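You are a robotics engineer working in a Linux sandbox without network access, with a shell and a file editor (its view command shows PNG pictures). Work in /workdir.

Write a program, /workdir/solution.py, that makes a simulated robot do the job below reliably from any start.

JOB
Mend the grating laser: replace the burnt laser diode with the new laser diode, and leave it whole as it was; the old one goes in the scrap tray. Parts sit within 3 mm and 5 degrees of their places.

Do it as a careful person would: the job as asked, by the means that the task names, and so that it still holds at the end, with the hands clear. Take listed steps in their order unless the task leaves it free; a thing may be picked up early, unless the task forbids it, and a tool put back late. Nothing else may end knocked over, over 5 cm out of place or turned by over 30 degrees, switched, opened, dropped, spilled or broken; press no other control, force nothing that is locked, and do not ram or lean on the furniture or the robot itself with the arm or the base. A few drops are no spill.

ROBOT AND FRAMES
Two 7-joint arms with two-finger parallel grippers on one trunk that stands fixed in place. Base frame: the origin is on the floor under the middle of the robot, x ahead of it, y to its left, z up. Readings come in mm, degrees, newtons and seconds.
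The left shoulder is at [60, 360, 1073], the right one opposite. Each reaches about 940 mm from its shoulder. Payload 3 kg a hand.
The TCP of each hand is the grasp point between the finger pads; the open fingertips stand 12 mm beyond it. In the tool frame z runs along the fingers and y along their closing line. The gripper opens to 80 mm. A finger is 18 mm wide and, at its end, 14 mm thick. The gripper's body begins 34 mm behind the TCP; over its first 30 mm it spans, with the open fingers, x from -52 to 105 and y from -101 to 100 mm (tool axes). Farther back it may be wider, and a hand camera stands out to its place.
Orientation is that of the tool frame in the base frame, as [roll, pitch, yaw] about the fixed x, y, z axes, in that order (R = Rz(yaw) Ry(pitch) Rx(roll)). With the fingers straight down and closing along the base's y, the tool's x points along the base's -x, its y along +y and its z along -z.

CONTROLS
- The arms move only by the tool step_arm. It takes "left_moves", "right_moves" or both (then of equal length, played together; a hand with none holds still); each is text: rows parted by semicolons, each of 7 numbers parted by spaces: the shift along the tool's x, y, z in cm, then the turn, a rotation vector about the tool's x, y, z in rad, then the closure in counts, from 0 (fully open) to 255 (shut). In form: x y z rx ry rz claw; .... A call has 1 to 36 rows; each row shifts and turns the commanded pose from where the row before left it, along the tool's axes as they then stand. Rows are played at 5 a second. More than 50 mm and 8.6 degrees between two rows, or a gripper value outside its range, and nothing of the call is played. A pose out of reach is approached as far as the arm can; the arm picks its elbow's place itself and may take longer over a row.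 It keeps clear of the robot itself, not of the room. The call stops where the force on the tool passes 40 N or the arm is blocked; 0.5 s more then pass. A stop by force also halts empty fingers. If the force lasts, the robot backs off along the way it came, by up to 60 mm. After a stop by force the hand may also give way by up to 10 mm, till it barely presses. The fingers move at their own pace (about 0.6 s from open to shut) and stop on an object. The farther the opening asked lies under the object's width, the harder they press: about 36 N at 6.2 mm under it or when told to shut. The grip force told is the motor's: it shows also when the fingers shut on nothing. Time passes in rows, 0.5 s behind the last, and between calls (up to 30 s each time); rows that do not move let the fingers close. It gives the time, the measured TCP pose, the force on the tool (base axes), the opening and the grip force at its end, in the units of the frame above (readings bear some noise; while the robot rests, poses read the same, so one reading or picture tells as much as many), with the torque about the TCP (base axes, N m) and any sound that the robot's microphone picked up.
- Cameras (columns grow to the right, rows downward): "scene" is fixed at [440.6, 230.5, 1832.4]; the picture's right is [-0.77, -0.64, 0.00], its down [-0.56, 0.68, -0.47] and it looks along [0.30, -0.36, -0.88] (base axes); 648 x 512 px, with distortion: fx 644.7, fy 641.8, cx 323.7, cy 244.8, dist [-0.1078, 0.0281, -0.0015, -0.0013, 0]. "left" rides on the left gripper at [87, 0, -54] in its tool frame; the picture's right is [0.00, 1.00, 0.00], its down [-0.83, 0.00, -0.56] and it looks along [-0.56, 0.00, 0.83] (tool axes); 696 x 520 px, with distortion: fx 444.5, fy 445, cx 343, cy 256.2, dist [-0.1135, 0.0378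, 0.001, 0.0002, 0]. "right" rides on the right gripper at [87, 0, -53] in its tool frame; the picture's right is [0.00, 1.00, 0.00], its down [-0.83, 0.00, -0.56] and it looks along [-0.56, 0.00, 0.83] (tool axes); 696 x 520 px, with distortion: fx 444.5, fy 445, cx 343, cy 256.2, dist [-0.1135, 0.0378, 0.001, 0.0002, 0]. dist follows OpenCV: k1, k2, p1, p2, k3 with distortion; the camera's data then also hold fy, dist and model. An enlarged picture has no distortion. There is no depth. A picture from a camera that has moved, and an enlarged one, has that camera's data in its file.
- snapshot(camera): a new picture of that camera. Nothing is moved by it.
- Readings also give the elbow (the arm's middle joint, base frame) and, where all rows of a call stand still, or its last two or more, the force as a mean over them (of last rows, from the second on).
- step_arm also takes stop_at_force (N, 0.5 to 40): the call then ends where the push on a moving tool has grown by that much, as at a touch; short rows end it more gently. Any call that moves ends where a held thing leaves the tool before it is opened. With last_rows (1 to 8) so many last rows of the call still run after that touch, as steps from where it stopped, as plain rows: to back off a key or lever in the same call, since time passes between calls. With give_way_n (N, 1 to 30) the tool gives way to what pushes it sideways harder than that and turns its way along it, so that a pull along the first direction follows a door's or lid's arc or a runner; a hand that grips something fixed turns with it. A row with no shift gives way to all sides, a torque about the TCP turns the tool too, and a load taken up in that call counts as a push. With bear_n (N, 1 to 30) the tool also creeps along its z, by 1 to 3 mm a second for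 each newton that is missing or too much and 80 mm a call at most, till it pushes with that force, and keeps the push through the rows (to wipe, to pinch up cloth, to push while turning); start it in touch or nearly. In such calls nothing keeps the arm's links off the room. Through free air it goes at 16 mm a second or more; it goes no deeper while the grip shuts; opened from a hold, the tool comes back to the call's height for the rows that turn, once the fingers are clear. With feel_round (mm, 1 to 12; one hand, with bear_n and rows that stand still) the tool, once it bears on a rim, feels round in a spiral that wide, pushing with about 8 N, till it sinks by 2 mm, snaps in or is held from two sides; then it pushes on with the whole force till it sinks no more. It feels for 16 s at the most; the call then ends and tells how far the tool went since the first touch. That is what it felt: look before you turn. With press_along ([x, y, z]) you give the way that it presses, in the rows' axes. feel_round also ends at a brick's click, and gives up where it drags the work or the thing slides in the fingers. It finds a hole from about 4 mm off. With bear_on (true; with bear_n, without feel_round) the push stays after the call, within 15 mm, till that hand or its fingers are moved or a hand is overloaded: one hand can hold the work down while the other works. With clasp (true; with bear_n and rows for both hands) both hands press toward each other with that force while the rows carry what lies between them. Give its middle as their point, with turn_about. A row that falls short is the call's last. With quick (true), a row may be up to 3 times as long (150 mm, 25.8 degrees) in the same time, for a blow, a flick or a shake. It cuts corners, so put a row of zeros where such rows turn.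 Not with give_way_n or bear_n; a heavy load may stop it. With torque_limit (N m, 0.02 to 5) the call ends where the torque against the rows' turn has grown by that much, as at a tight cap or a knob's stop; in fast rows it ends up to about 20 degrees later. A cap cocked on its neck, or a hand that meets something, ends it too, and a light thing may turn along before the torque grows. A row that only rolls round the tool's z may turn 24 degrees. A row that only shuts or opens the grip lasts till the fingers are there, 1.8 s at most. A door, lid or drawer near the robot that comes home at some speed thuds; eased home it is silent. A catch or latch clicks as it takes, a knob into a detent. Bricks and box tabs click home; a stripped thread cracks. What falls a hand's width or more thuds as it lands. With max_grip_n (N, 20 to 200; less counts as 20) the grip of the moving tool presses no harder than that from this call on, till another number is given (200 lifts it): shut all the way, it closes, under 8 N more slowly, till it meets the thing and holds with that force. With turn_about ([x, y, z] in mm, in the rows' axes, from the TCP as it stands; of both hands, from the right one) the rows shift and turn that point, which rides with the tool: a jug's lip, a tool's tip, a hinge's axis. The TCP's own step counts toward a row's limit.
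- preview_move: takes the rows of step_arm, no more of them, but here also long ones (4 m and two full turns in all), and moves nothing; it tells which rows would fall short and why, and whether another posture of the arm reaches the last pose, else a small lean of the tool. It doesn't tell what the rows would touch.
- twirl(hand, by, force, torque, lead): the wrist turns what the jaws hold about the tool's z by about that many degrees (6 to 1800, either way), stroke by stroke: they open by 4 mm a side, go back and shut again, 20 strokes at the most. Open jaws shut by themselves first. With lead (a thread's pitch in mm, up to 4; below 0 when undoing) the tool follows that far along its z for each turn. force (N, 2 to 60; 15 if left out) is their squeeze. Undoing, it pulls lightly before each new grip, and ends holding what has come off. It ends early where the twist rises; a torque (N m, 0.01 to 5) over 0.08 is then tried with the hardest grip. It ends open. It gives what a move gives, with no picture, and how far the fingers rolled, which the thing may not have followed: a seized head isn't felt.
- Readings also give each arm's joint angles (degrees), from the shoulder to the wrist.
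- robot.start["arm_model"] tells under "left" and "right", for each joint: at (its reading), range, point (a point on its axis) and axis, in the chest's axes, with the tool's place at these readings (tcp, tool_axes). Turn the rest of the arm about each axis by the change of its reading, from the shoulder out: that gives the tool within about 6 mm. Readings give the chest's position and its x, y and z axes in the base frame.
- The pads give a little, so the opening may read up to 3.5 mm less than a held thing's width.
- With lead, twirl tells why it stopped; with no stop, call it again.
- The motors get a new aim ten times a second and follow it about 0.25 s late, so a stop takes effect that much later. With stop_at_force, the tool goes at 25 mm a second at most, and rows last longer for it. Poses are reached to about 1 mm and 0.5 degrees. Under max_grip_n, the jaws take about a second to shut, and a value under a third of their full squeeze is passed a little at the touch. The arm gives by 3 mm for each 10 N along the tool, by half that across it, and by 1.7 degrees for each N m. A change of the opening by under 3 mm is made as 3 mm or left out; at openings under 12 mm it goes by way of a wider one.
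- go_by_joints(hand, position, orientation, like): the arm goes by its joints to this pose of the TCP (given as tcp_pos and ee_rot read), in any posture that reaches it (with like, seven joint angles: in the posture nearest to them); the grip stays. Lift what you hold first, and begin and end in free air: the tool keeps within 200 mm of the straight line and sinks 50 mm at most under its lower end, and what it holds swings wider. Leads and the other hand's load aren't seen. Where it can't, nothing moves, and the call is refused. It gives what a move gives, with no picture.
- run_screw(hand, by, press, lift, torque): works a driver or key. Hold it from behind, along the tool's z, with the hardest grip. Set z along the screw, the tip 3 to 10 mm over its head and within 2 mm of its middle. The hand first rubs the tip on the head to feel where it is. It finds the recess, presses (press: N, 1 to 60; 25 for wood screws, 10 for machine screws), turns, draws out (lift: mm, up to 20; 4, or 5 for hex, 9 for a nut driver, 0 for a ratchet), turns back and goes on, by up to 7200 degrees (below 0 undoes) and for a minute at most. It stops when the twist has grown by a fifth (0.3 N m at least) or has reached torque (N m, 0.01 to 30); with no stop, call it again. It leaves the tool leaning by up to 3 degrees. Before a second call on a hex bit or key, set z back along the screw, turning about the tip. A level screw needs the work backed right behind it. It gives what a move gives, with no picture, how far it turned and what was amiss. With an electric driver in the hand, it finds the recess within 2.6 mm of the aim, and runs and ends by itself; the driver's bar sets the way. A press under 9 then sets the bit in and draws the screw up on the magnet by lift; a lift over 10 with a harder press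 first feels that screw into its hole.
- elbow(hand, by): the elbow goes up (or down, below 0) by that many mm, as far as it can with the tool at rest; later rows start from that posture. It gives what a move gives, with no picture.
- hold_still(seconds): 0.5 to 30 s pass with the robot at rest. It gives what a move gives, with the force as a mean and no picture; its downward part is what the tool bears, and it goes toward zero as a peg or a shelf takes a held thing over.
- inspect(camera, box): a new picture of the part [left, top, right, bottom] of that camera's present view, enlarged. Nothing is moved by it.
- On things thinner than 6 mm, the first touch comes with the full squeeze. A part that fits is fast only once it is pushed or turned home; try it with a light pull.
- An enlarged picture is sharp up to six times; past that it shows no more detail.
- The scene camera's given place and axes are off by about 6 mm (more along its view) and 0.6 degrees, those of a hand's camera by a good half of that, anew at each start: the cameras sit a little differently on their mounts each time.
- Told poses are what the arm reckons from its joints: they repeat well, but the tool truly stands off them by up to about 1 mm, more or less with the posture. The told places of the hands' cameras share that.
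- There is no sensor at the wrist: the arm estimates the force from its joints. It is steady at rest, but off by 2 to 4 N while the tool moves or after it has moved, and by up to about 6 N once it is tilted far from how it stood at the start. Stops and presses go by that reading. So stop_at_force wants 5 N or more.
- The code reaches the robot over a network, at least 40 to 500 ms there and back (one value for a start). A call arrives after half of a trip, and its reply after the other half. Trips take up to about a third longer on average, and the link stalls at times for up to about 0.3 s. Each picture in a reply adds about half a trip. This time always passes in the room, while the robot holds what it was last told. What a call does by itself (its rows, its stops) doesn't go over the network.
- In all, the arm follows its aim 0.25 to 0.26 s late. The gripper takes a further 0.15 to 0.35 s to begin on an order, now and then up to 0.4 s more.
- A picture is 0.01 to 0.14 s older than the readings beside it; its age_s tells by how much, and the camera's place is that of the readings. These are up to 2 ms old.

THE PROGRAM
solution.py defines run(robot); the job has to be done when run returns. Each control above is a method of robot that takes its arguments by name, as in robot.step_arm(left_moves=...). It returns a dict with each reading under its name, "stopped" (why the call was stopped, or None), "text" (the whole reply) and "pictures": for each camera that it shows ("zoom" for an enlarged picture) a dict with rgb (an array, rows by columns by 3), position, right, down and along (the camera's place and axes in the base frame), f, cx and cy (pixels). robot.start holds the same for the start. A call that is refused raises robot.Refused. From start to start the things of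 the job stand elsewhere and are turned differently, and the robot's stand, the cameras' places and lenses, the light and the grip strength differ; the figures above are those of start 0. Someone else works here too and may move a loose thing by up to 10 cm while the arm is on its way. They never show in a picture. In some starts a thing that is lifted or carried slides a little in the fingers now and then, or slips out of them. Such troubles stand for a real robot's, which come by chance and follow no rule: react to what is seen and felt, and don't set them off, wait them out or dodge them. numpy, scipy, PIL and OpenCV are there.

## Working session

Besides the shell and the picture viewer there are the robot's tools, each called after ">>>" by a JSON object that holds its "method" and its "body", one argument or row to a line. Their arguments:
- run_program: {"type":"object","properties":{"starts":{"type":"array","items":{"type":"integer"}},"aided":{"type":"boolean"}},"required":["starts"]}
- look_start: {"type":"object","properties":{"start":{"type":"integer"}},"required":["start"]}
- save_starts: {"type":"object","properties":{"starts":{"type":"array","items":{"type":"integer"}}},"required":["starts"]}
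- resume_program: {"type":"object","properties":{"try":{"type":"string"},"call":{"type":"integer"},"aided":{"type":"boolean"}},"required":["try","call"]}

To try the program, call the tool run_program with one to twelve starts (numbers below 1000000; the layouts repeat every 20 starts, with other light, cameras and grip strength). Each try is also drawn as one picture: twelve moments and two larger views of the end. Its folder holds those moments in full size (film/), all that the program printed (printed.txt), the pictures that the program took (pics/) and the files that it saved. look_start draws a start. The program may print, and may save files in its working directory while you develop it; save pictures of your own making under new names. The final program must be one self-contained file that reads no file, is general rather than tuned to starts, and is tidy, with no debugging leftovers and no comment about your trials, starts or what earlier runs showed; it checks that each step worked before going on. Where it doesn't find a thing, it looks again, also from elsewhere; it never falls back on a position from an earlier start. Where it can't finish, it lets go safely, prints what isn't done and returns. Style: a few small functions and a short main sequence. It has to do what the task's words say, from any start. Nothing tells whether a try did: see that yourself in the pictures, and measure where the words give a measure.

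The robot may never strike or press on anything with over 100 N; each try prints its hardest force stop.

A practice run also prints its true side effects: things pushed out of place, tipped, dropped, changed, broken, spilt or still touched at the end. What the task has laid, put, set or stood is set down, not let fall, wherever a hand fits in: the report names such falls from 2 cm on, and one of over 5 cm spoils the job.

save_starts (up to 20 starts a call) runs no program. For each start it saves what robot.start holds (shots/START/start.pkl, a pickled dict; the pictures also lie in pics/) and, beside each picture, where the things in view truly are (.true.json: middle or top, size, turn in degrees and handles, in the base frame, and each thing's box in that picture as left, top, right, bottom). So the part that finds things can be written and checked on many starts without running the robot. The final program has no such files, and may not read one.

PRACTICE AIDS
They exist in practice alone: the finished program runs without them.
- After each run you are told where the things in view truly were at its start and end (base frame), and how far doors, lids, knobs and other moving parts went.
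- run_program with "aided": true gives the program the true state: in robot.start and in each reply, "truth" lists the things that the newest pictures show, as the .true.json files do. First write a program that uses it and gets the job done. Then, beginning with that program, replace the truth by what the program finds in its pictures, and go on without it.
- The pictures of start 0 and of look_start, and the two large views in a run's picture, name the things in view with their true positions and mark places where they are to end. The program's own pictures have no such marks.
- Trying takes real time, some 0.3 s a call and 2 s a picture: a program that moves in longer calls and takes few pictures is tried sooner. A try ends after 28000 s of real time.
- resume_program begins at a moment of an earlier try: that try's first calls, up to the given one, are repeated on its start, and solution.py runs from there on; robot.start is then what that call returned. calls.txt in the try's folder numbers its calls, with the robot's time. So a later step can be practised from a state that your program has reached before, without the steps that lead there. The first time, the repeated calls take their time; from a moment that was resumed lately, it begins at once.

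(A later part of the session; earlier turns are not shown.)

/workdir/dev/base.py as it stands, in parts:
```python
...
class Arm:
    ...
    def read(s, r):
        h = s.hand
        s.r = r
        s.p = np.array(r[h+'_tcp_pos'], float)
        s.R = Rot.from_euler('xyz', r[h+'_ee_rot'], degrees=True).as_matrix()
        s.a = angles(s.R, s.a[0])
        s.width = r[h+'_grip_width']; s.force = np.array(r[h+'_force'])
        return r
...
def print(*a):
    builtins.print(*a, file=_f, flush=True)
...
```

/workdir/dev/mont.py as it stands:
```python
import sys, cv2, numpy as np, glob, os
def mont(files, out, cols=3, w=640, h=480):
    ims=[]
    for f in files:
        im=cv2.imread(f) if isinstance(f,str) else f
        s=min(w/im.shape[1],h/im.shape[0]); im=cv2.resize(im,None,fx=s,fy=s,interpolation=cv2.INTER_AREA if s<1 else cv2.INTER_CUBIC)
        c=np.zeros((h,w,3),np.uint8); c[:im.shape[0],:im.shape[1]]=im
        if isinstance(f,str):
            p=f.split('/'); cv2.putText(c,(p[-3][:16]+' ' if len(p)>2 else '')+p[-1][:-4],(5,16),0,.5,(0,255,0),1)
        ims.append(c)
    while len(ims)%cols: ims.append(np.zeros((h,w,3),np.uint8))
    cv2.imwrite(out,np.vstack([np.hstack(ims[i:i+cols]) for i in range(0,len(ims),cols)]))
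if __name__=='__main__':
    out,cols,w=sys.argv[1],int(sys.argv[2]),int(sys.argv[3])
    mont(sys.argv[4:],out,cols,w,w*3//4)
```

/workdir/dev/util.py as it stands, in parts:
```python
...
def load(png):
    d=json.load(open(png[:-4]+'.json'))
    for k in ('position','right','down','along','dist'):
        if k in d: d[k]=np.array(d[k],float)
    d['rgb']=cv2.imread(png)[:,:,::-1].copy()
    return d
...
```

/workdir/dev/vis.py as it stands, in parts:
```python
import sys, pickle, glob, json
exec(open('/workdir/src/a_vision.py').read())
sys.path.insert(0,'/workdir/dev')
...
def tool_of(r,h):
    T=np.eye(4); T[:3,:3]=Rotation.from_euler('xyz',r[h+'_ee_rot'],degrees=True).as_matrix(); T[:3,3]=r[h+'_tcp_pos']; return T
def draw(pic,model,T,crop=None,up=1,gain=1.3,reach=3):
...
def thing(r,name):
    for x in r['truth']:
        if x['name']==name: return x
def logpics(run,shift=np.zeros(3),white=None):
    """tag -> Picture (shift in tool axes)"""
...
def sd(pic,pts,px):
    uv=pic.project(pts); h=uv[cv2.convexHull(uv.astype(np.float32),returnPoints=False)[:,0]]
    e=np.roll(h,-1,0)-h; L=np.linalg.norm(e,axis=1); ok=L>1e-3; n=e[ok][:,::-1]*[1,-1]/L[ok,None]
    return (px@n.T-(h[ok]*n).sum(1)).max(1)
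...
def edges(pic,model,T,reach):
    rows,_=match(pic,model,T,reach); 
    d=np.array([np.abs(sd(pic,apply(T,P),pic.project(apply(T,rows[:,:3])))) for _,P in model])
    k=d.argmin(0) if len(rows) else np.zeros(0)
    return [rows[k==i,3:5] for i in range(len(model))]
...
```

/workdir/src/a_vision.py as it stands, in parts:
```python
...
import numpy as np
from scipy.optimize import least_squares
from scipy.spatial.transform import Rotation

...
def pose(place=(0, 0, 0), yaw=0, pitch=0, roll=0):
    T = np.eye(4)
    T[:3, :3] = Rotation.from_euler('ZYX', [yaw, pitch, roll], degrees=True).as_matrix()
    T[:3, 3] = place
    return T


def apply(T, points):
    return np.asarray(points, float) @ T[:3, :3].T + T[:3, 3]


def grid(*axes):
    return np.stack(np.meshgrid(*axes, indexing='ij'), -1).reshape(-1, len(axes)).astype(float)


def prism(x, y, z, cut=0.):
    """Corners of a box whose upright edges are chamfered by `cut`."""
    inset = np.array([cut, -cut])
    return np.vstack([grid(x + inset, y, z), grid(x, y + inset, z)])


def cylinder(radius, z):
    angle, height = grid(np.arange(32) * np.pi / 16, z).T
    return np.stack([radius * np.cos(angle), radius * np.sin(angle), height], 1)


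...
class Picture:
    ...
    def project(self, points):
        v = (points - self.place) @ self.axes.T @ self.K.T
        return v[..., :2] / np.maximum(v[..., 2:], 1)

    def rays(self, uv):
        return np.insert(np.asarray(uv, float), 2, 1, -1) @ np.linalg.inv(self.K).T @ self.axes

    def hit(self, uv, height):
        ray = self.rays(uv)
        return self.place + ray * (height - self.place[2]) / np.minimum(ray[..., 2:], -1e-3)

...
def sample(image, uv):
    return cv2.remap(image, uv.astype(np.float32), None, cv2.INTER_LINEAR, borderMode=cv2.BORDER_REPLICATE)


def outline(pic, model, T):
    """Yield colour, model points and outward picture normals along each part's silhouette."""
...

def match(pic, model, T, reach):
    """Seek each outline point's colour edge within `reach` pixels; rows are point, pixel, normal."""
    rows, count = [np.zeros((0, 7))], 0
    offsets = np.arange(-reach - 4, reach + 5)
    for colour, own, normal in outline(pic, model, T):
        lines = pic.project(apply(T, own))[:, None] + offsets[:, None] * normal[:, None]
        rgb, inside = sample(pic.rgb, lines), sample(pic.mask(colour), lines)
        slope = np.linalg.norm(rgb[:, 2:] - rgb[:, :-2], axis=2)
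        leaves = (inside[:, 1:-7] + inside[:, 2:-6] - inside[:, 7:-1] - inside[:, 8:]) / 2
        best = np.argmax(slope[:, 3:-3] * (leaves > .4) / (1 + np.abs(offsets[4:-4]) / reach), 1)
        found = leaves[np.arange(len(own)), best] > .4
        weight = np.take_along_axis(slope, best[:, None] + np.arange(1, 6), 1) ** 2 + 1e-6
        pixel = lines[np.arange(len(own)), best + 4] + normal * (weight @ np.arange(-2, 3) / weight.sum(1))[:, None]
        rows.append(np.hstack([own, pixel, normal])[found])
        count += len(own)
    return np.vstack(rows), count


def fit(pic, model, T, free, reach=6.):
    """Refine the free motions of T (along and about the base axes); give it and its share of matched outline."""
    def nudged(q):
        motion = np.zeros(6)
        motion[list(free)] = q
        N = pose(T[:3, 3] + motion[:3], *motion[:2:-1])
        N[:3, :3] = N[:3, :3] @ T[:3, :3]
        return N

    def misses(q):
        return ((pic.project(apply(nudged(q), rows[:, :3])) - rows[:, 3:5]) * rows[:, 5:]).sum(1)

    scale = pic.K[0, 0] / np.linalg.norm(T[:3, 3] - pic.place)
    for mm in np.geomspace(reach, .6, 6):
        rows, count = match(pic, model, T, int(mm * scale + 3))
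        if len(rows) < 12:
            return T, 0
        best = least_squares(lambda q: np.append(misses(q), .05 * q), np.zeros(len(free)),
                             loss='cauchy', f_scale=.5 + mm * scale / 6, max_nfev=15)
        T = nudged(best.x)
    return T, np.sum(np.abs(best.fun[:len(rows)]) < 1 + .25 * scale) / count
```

View /workdir/pics/a.png

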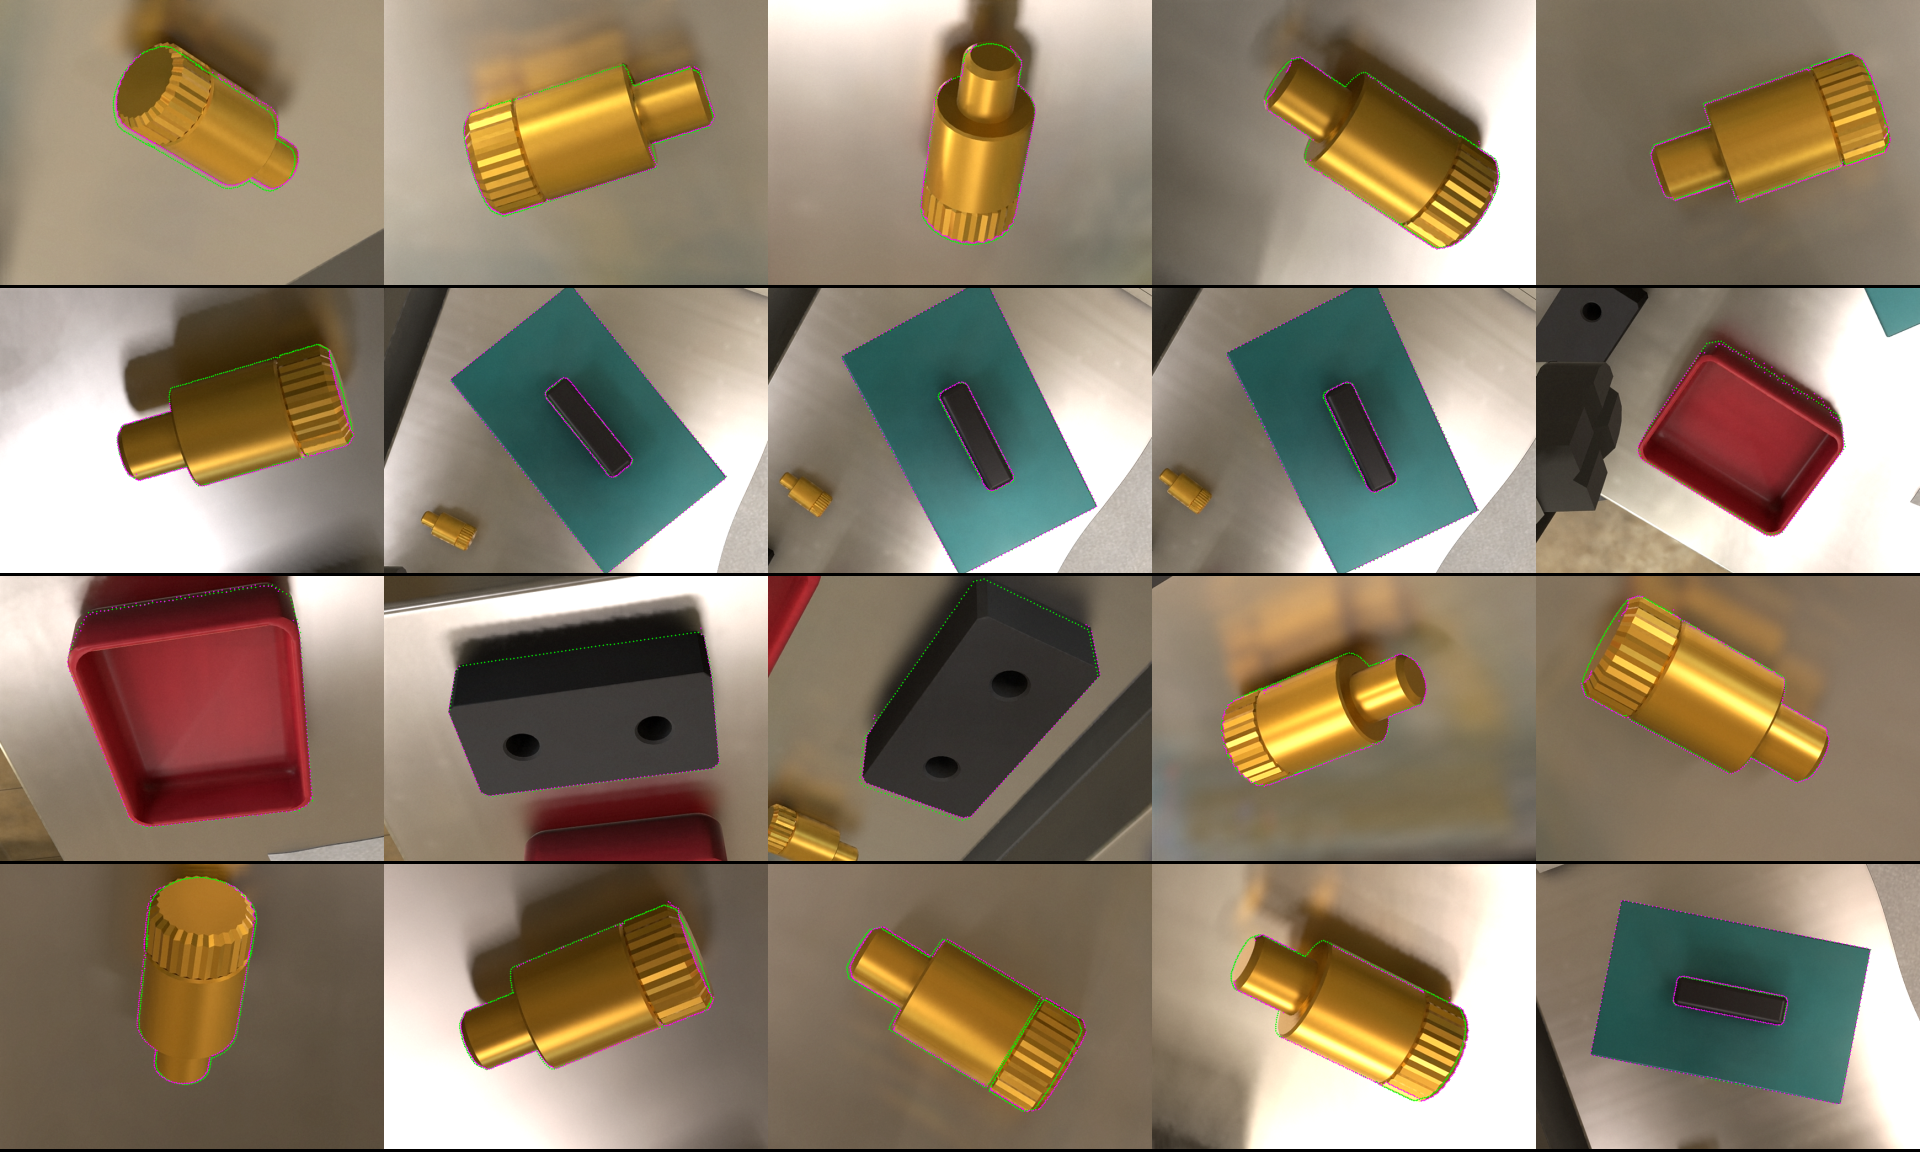

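```bash
cd /workdir; python3 - <<'E'
s=open('src/a_vision.py').read()
i=s.index('def match(')
s=s[:i]+'''def match(pic, model, T, reach):
    """Seek each outline point's edge within `reach` pixels; rows are model point, pixel and normal."""
    rows, count = [np.zeros((0, 7))], 0
    offsets = np.arange(-reach - 4, reach + 5)
    for colour, own, normal in outline(pic, model, T):
        lines = pic.project(apply(T, own))[:, None] + offsets[:, None] * normal[:, None]
        rgb, mask = sample(pic.rgb, lines), sample(pic.mask(colour), lines)
        slope = np.linalg.norm(rgb[:, 2:] - rgb[:, :-2], axis=2)
        inner, outer = mask[:, 1:-7] + mask[:, 2:-6], mask[:, 7:-1] + mask[:, 8:]
        sharp = slope[:, 3:-3] > 6 + .1 * rgb[:, 4:-4].mean(2)
        worth = np.where(inner - outer > .8, 1, .2 * sharp * (inner > 1))
        score = worth * slope[:, 3:-3] / (1 + np.abs(offsets[4:-4]) / reach)
        best = score.argmax(1)
        weight = np.take_along_axis(slope, best[:, None] + np.arange(1, 6), 1) ** 2 + 1e-6
        pixel = lines[np.arange(len(own)), best + 4] + normal * (weight @ np.arange(-2, 3) / weight.sum(1))[:, None]
        rows.append(np.hstack([own, pixel, normal])[score.max(1) > 0])
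        count += len(own)
    return np.vstack(rows), count


def nudge(T, motion):
    N = pose(T[:3, 3] + motion[:3], *motion[:2:-1])
    N[:3, :3] = N[:3, :3] @ T[:3, :3]
    return N


def fit(pic, model, seed, play, reach=6.):
    """Fit the outline to the picture. `play` is the seed's doubt along and about x, y and z.
    Give the pose and the share of the outline that lies on edges."""
    def misses(q):
        uv = pic.project(apply(nudge(seed, q * play), rows[:, :3]))
        return ((uv - rows[:, 3:5]) * rows[:, 5:]).sum(1) / scale

    scale, q = pic.scale(seed[:3, 3]), np.zeros(6)
    for mm in np.geomspace(reach, .4, 8):
        rows, count = match(pic, model, nudge(seed, q * play), int(mm * scale + 3))
        if len(rows) < 12:
            return seed, 0
        for _ in range(2):
            miss = misses(q)
            slope = np.array([misses(q + d) - miss for d in 1e-3 * np.eye(6)]) / 1e-3
            weight = 100 / len(rows) / (1 + (miss / (mm / 3 + .5 / scale)) ** 2) ** 2
            q = q - np.linalg.solve(slope * weight @ slope.T + np.eye(6), slope * weight @ miss + q)
    return nudge(seed, q * play), np.sum(np.abs(misses(q)) < .25 + 1 / scale) / count
'''
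s=s.replace('''    def rays(self, uv):''','''    def scale(self, point):
        return self.K[0, 0] / np.linalg.norm(point - self.place)

    def rays(self, uv):''').replace("from scipy.optimize import least_squares\n","")
s=s.replace('''def cylinder(radius, z):
    angle, height = grid(np.arange(32) * np.pi / 16, z).T
    return np.stack([radius * np.cos(angle), radius * np.sin(angle), height], 1)
''','''def lathe(*rings):
    """Points of a round body, from (radius, z) pairs."""
    angle = np.arange(32) * np.pi / 16
    return np.vstack([np.stack([r * np.cos(angle), r * np.sin(angle), 0 * angle + z], 1) for r, z in rings])
''')
open('src/a_vision.py','w').write(s)
E
sed -i '/^def ring/d' dev/vis.py
cat >> dev/vis.py <<'E'
PAD=np.array([[10.4,38.5,8.6],[10.4,49.2,8.6],[10.4,49.3,-5.4],[-7,39.85,-6.5],[-7,48.2,-6.5],[-4.3,38.8,7.0],[-0.3,38.4,8.6]])
PADS=[('black',PAD),('black',PAD*[1,-1,1])]
def padcal(st,h):
    s0=pickle.load(open(f'shots/{st}/start.pkl','rb'))
    pic=Picture(s0['pictures'][h]); T0=tool_of(s0,h); T,q=fit(pic,PADS,T0,np.array([5,5,5,0,0,0]),10)
    return T0[:3,:3].T@(T0[:3,3]-T[:3,3]),pic.white,q
E
cat > /tmp/b.py <<'E'
exec(open('dev/vis.py').read())
print(np.array([[*padcal(s,h)[0],padcal(s,h)[2]] for s in range(20) for h in ('left','right')]).reshape(20,8))
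def laser(s):
    a,h,c,rb,lb,zb=s
    return [('copper',prism([-30-a,-30+a],[-a,a],[30,h],c)),('black',lathe((rb,-30+a),(rb,lb))[:,[2,1,0]]+[0,0,zb])]
s=[14,46,1.5,5,-10,38]
ims=[]
for run,st in [('006_start1',1),('007_start2',2),('007_start5',5),('007_start6',6),('007_start12',12)]:
    off,white,q=padcal(st,'right'); P=logpics(run,off,white)
    for tag in ['l0','old0z']+(['old1z','s0z','s1z','s2z','s3z'] if st==1 else []):
        p=P[tag]; t=thing(P['l0'].reply,'grating laser'); T0=pose([*t['centre'][:2],870],t['yaw'])
        T,q=fit(p,laser(s),T0,np.array([5,5,1,0,0,5]),4)
        print(st,tag,T[:3,3]-T0[:3,3],np.degrees(np.arctan2(T[1,0],T[0,0]))-t['yaw'],q)
        ims.append(draw(p,laser(s)+[('x',prism([-66,66],[-42,42],[0,24]))][:0],T,reach=6,up=2 if tag=='l0' else 1,crop=300 if tag=='l0' else None))
mont(ims[:16],'pics/a.png',4,480,360)
E
python3 /tmp/b.py
```

```text
[[  0.97  -3.7    1.35   0.91  -1.14   1.28  -6.23   0.92]
 [  3.52   0.11  -1.77   0.9   -1.35   0.28   2.97   0.91]
 [  1.71  -2.79  -4.94   0.91  -1.     2.6    0.85   0.93]
 [  2.81   0.3   -9.01   0.91   0.6   -0.47  -1.99   0.94]
 [  6.05  -1.37 -10.28   0.94  -0.16   0.22  -2.77   0.91]
 [  3.63  -0.04  -1.2    0.91   2.07  -1.95   1.94   0.92]
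 [  2.84  -2.75   0.96   0.87  -1.57   2.    -0.52   0.93]
 [ -2.17  -1.     1.76   0.88   2.04  -2.28  -1.32   0.91]
 [  4.84   1.79  -2.5    0.94   1.68   1.17   4.08   0.91]
 [  6.36  -1.24  -6.38   0.94   1.49   0.3   -0.42   0.71]
 [  2.45  -0.14  -2.47   0.92   4.33  -0.6   -4.24   0.92]
 [ -0.17  -1.1   -4.42   0.89   4.31   1.18  -3.48   0.92]
 [ -0.32  -0.93   0.74   0.92   2.28   4.77  -0.43   0.92]
 [  7.6    0.49  -3.93   0.91  -1.16  -3.03   4.33   0.86]
 [  1.33  -1.06  -2.76   0.91   1.85  -2.44  -1.21   0.9 ]
 [ -0.49  -1.41  -1.47   0.71   3.4    2.22  -5.47   0.3 ]
 [ -1.7   -2.75   0.33   0.93  -0.56  -1.82   1.76   0.92]
 [  3.55   0.6   -4.35   0.92   0.74  -1.33   5.16   0.83]
 [ -0.43  -0.08   2.14   0.92   3.45  -1.53  -5.4    0.94]
 [  0.49   2.72  -0.18   0.93  -0.37  -2.76  -0.05   0.9 ]]
1 l0 [-0.47 -0.96 -0.7 ] 1.107333292243382 0.768
1 old0z [-1.   -1.03 -0.06] 1.4533891037822997 0.5303030303030303
1 old1z [-1.61 -1.85 -0.24] -0.04085981966517238 0.5677083333333334
1 s0z [-0.34 -1.08  0.14] 0.15167006201708944 0.9502762430939227
1 s1z [-0.64 -1.14  0.08] -0.030211087206794218 0.8255813953488372
1 s2z [ 1.8  -1.01 -0.15] 0.031355249824926545 0.9354838709677419
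1 s3z [-0.83  0.96 -0.3 ] 0.1628338300875214 0.42662116040955633
2 l0 [-1.93 -1.25 -0.59] -1.082665593493715 0.6949152542372882
2 old0z [-2.07 -1.11 -0.14] -1.0154634328646779 0.5981735159817352
5 l0 [-1.32  0.78 -0.01] 0.6640364008326998 0.7619047619047619
5 old0z [-2.13  0.12 -0.04] 0.5305730364572412 0.518796992481203
6 l0 [-1.69  0.66 -0.52] -0.6610553538707791 0.628099173553719
6 old0z [-2.    0.29  0.01] 0.17195645025721262 0.5215686274509804
12 l0 [-0.65 -0.53 -0.15] 0.3549931492918432 0.712
12 old0z [-1.05 -0.54  0.06] 0.30493805668233165 0.5139442231075697
```

View /workdir/pics/a.png

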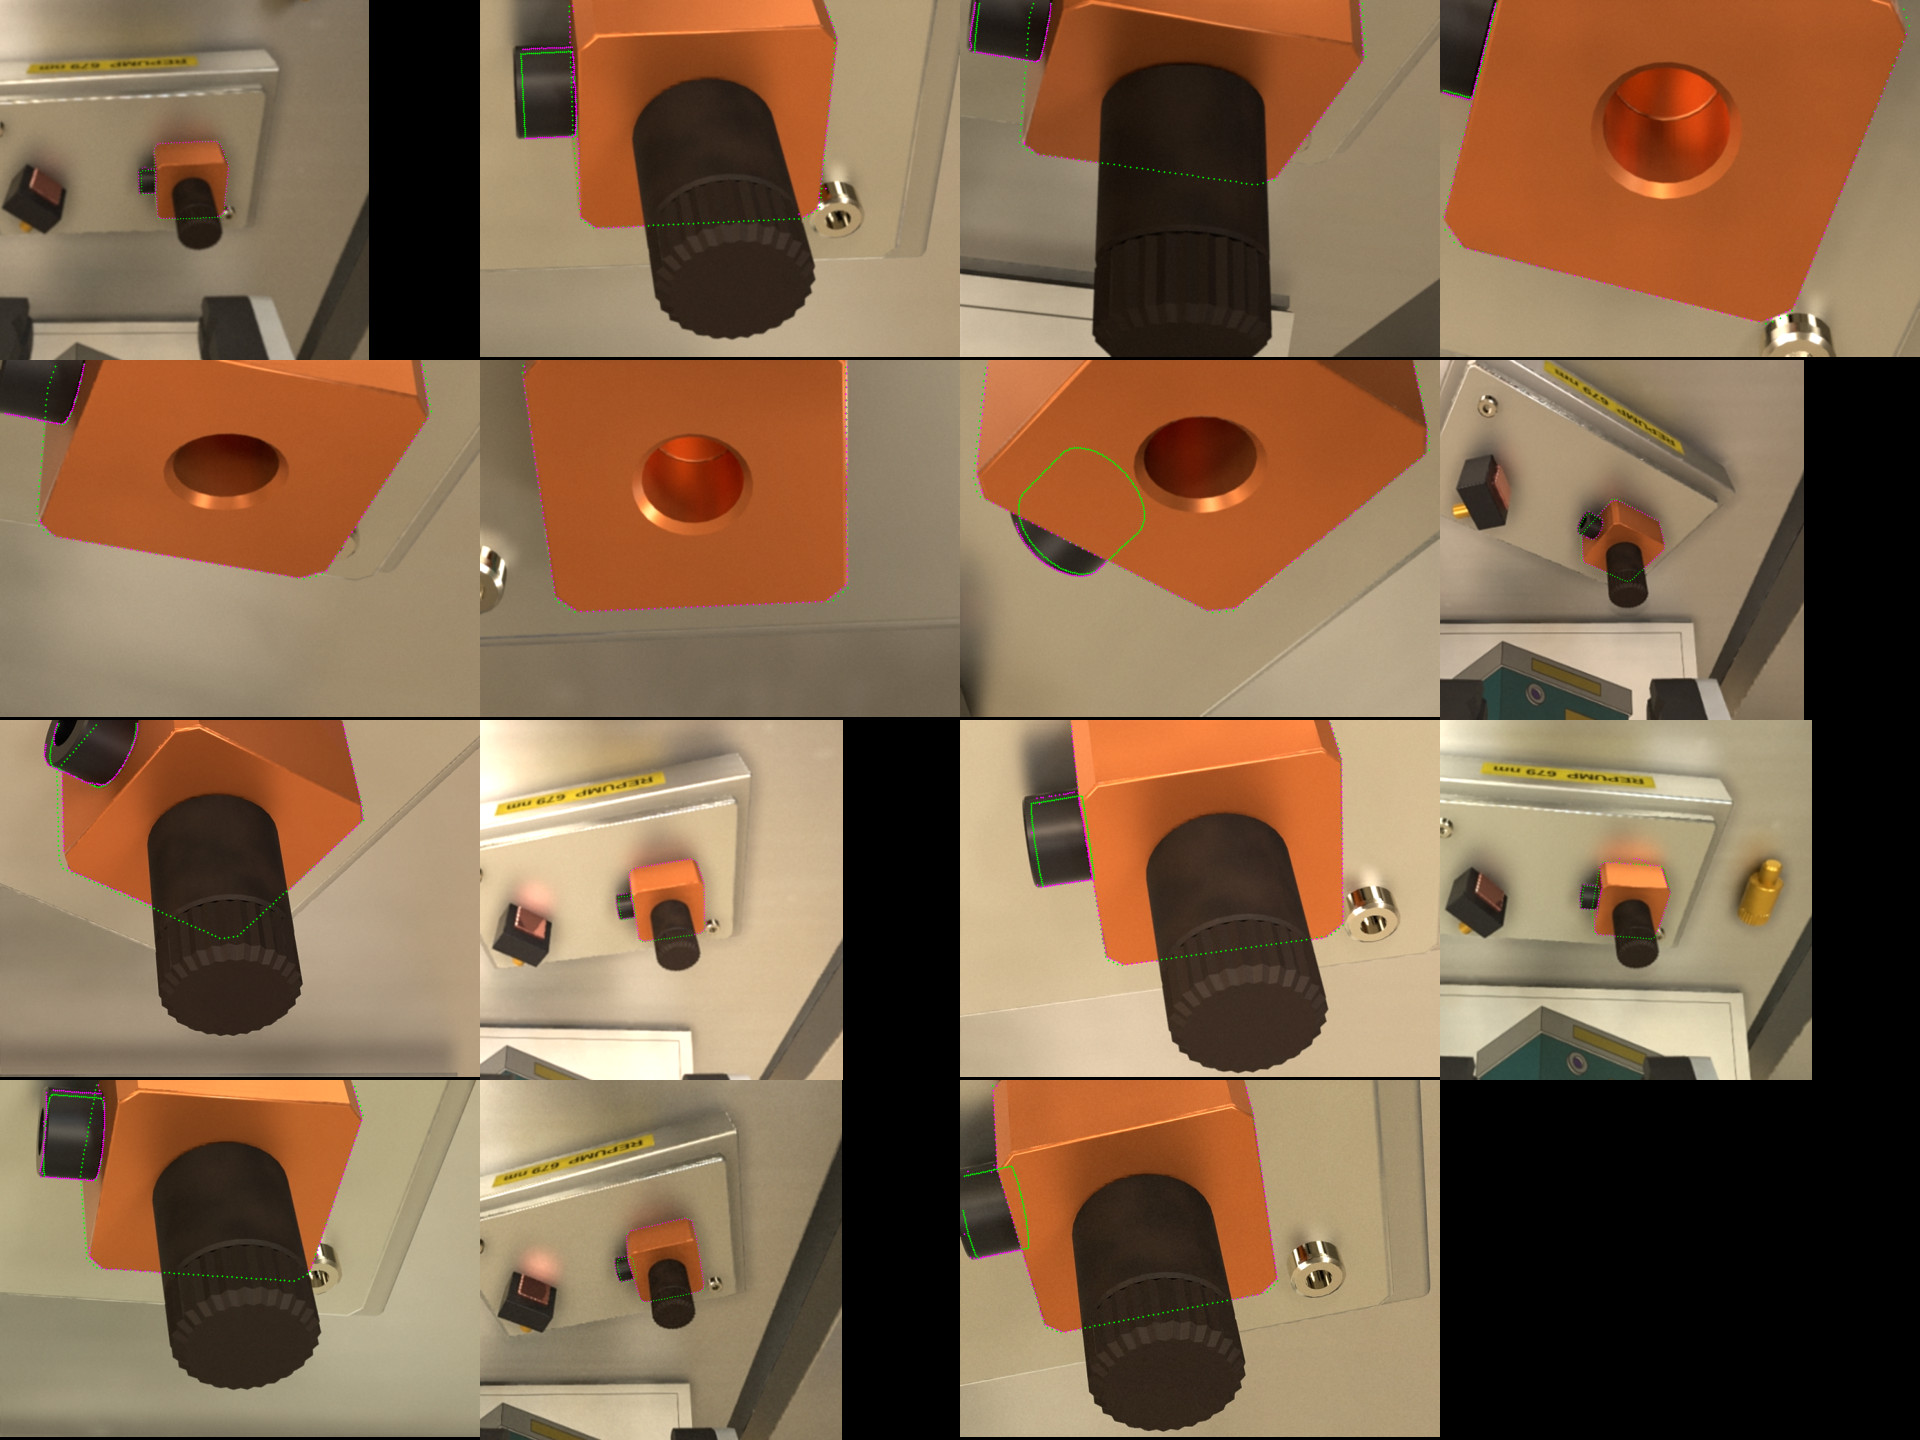

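```bash
cd /workdir; cat > /tmp/b.py <<'E'
exec(open('dev/vis.py').read())
from scipy.optimize import least_squares
def laser(s):
    a,h,c,rb,lb,zb,mx,my,myaw,ma,mb,mh=s
    return [('copper',prism([-30-a,-30+a],[-a,a],[30,h],c)),('black',lathe((rb,-30+a),(rb,lb))[:,[2,1,0]]+[0,0,zb]),
      ('black',apply(pose([mx,my,0],myaw),prism([-ma,ma],[-mb,mb],[30,mh])))]
s=np.array([14,46,1.8,5.3,-9.3,38,32,2,40,6,9,50.])
V=[]
for run,st in [('006_start1',1),('007_start2',2),('007_start5',5),('007_start6',6),('007_start12',12),('008_start12',12)]:
    off,white,q=padcal(st,'right'); P=logpics(run,off,white)
    t=thing(P['l0'].reply,'grating laser'); 
    for tag in ['l0','old0z']+(['old1','old1z','s0','s1','s2','s3','s0z','s1z','s2z','s3z'] if st==1 else []):
        if tag not in P: continue
        p=P[tag]; T0=pose([*t['centre'][:2],870],t['yaw'])
        T,q=fit(p,laser(s)[:2],T0,np.array([5,5,1,0,0,.3]),4); V.append([p,T,tag])
for mm in (5,3,2,1,1):
    E=[edges(p,laser(s),T,int(mm*p.scale(T[:3,3])+2)) for p,T,_ in V]
    def res(x):
        return np.concatenate([sd(p,apply(nudge(T,np.array([*d[:3],0,0,d[3]])),P),e)/p.scale(T[:3,3]) for (p,T,_),ee,d in zip(V,E,x[12:].reshape(-1,4)) for (_,P),e in zip(laser(x[:12]),ee)]+[x[12:]*.1,np.repeat(x[:2]-[14,46],300)])
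    r=least_squares(res,np.append(s,np.zeros(4*len(V))),loss='cauchy',f_scale=mm/6,max_nfev=6); s=r.x[:12]
    for v,d in zip(V,r.x[12:].reshape(-1,4)): v[1]=nudge(v[1],np.array([*d[:3],0,0,d[3]]))
    print(s)
ims=[draw(p,laser(s),T,reach=3,up=3,crop=60) for p,T,tag in V if tag[-1]!='z']
mont(ims[:12],'pics/a.png',4,480,300)
E
time python3 /tmp/b.py
```

```text
[13.95 45.97  2.11  5.33 -9.14 37.34 34.99  4.59 40.07  5.74 10.77 51.57]
[13.98 45.96  2.08  5.35 -9.07 37.19 35.32  4.9  44.41  5.96 10.73 50.13]
[14.02 45.97  2.03  5.37 -9.   37.15 35.68  5.09 45.    5.92 10.85 50.03]
[14.02 45.98  2.02  5.38 -9.02 37.19 35.74  5.21 45.14  5.86 10.88 50.  ]
[14.02 45.98  2.02  5.38 -9.03 37.2  35.77  5.26 45.13  5.84 10.9  49.96]
real	0m22.834s
user	0m26.363s
sys	0m0.571s
```

View /workdir/pics/a.png

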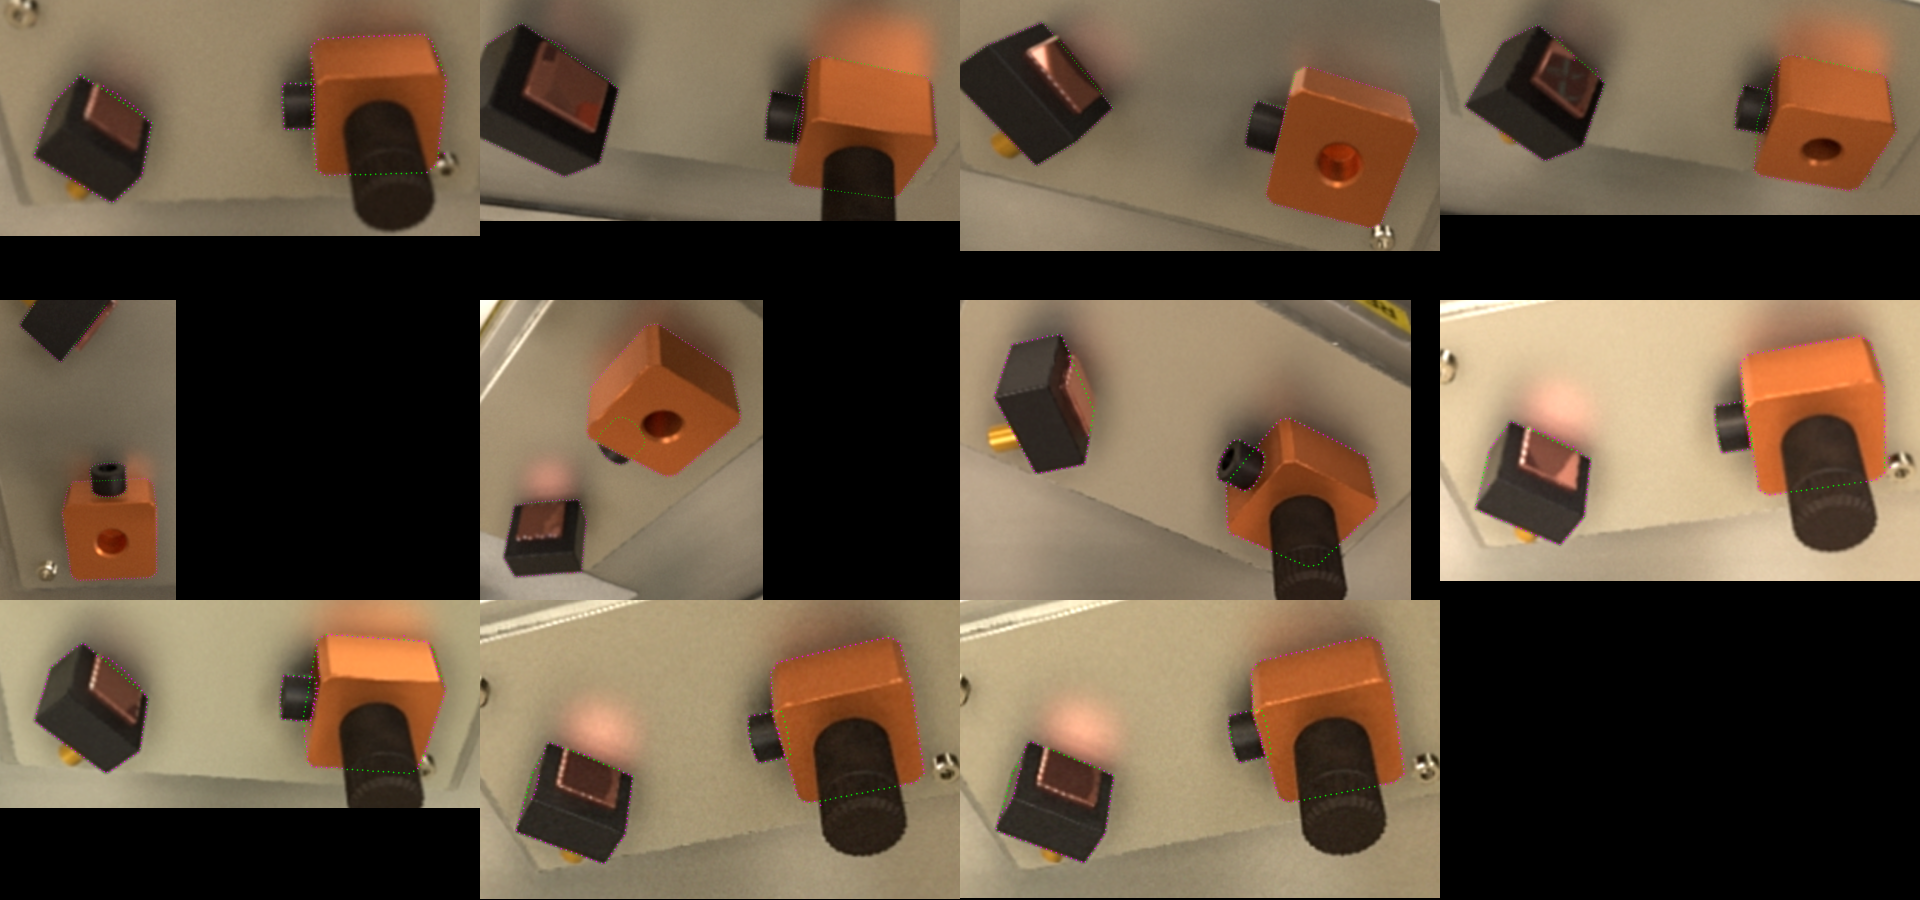

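```bash
cd /workdir; cat >> src/a_vision.py <<'E'


def stereo(a, b, height):
    """Places of the corners that two pictures share; `height` is about where they lie."""
    grey = [np.clip(128 + 150 * (p.tone[..., 2] - cv2.blur(p.tone[..., 2], (25, 25))), 0, 255).astype(np.uint8)
            for p in (a, b)]
    here = cv2.goodFeaturesToTrack(grey[0], 1500, .02, 4)[:, 0]
    guess = b.project(a.hit(here, height)).astype(np.float32)
    track = dict(winSize=(13, 13), maxLevel=2, flags=cv2.OPTFLOW_USE_INITIAL_FLOW)
    there, _, error = cv2.calcOpticalFlowPyrLK(*grey, here, guess, **track)
    views = [p.K @ p.axes @ np.hstack([np.eye(3), -p.place[:, None]]) for p in (a, b)]
    points = cv2.triangulatePoints(*views, here.T.astype(float), there.T.astype(float))
    points = (points[:3] / points[3]).T
    points = points[(np.linalg.norm(b.project(points) - there, axis=1) < .4) & (error[:, 0] < 12)]
    return points[KDTree(points).query(points, [4])[0][:, 0] < 25]
E
sed -i 's/^from scipy.spatial.transform/from scipy.spatial import KDTree\nfrom scipy.spatial.transform/' src/a_vision.py
cat > /tmp/s.py <<'E'
exec(open('dev/vis.py').read())
ims=[]
for st in (2,3,4):
    pts=[]
    for h in ('left','right'):
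        off,white,q=padcal(st,h); P=logpics(f'009_start{st}',off,white)
        a,b=P[h[0]+'sv0'],P[h[0]+'sv1']; X=stereo(a,b,900); pts.append(X)
        im=a.rgb[:,:,::-1].astype(np.uint8).copy()
        for x,uv in zip(X,a.project(X)):
            cv2.circle(im,tuple(uv.astype(int)),2,(255,0,0) if x[2]<860 else (0,255,0) if x[2]<882 else (0,0,255),-1)
        ims.append(im)
    X=np.vstack(pts); im=np.zeros((520,696,3),np.uint8); im2=im.copy()
    for x in X[X[:,2]>882]:
        cv2.circle(im,(int(348-x[1]*.55),int(520-(x[0]-300)*.55)),1,(0,int(np.clip(255-(x[2]-880),0,255)),255),-1)
        if x[1]<100: cv2.circle(im2,(int((x[0]-500)),int(520-(x[2]-860)*1)),1,(0,255,255),-1)
    ims+=[im,im2]
mont(ims,'pics/a.png',4,480,360)
E
time python3 /tmp/s.py
```

```text
real	0m8.024s
user	0m7.251s
sys	0m1.856s
```

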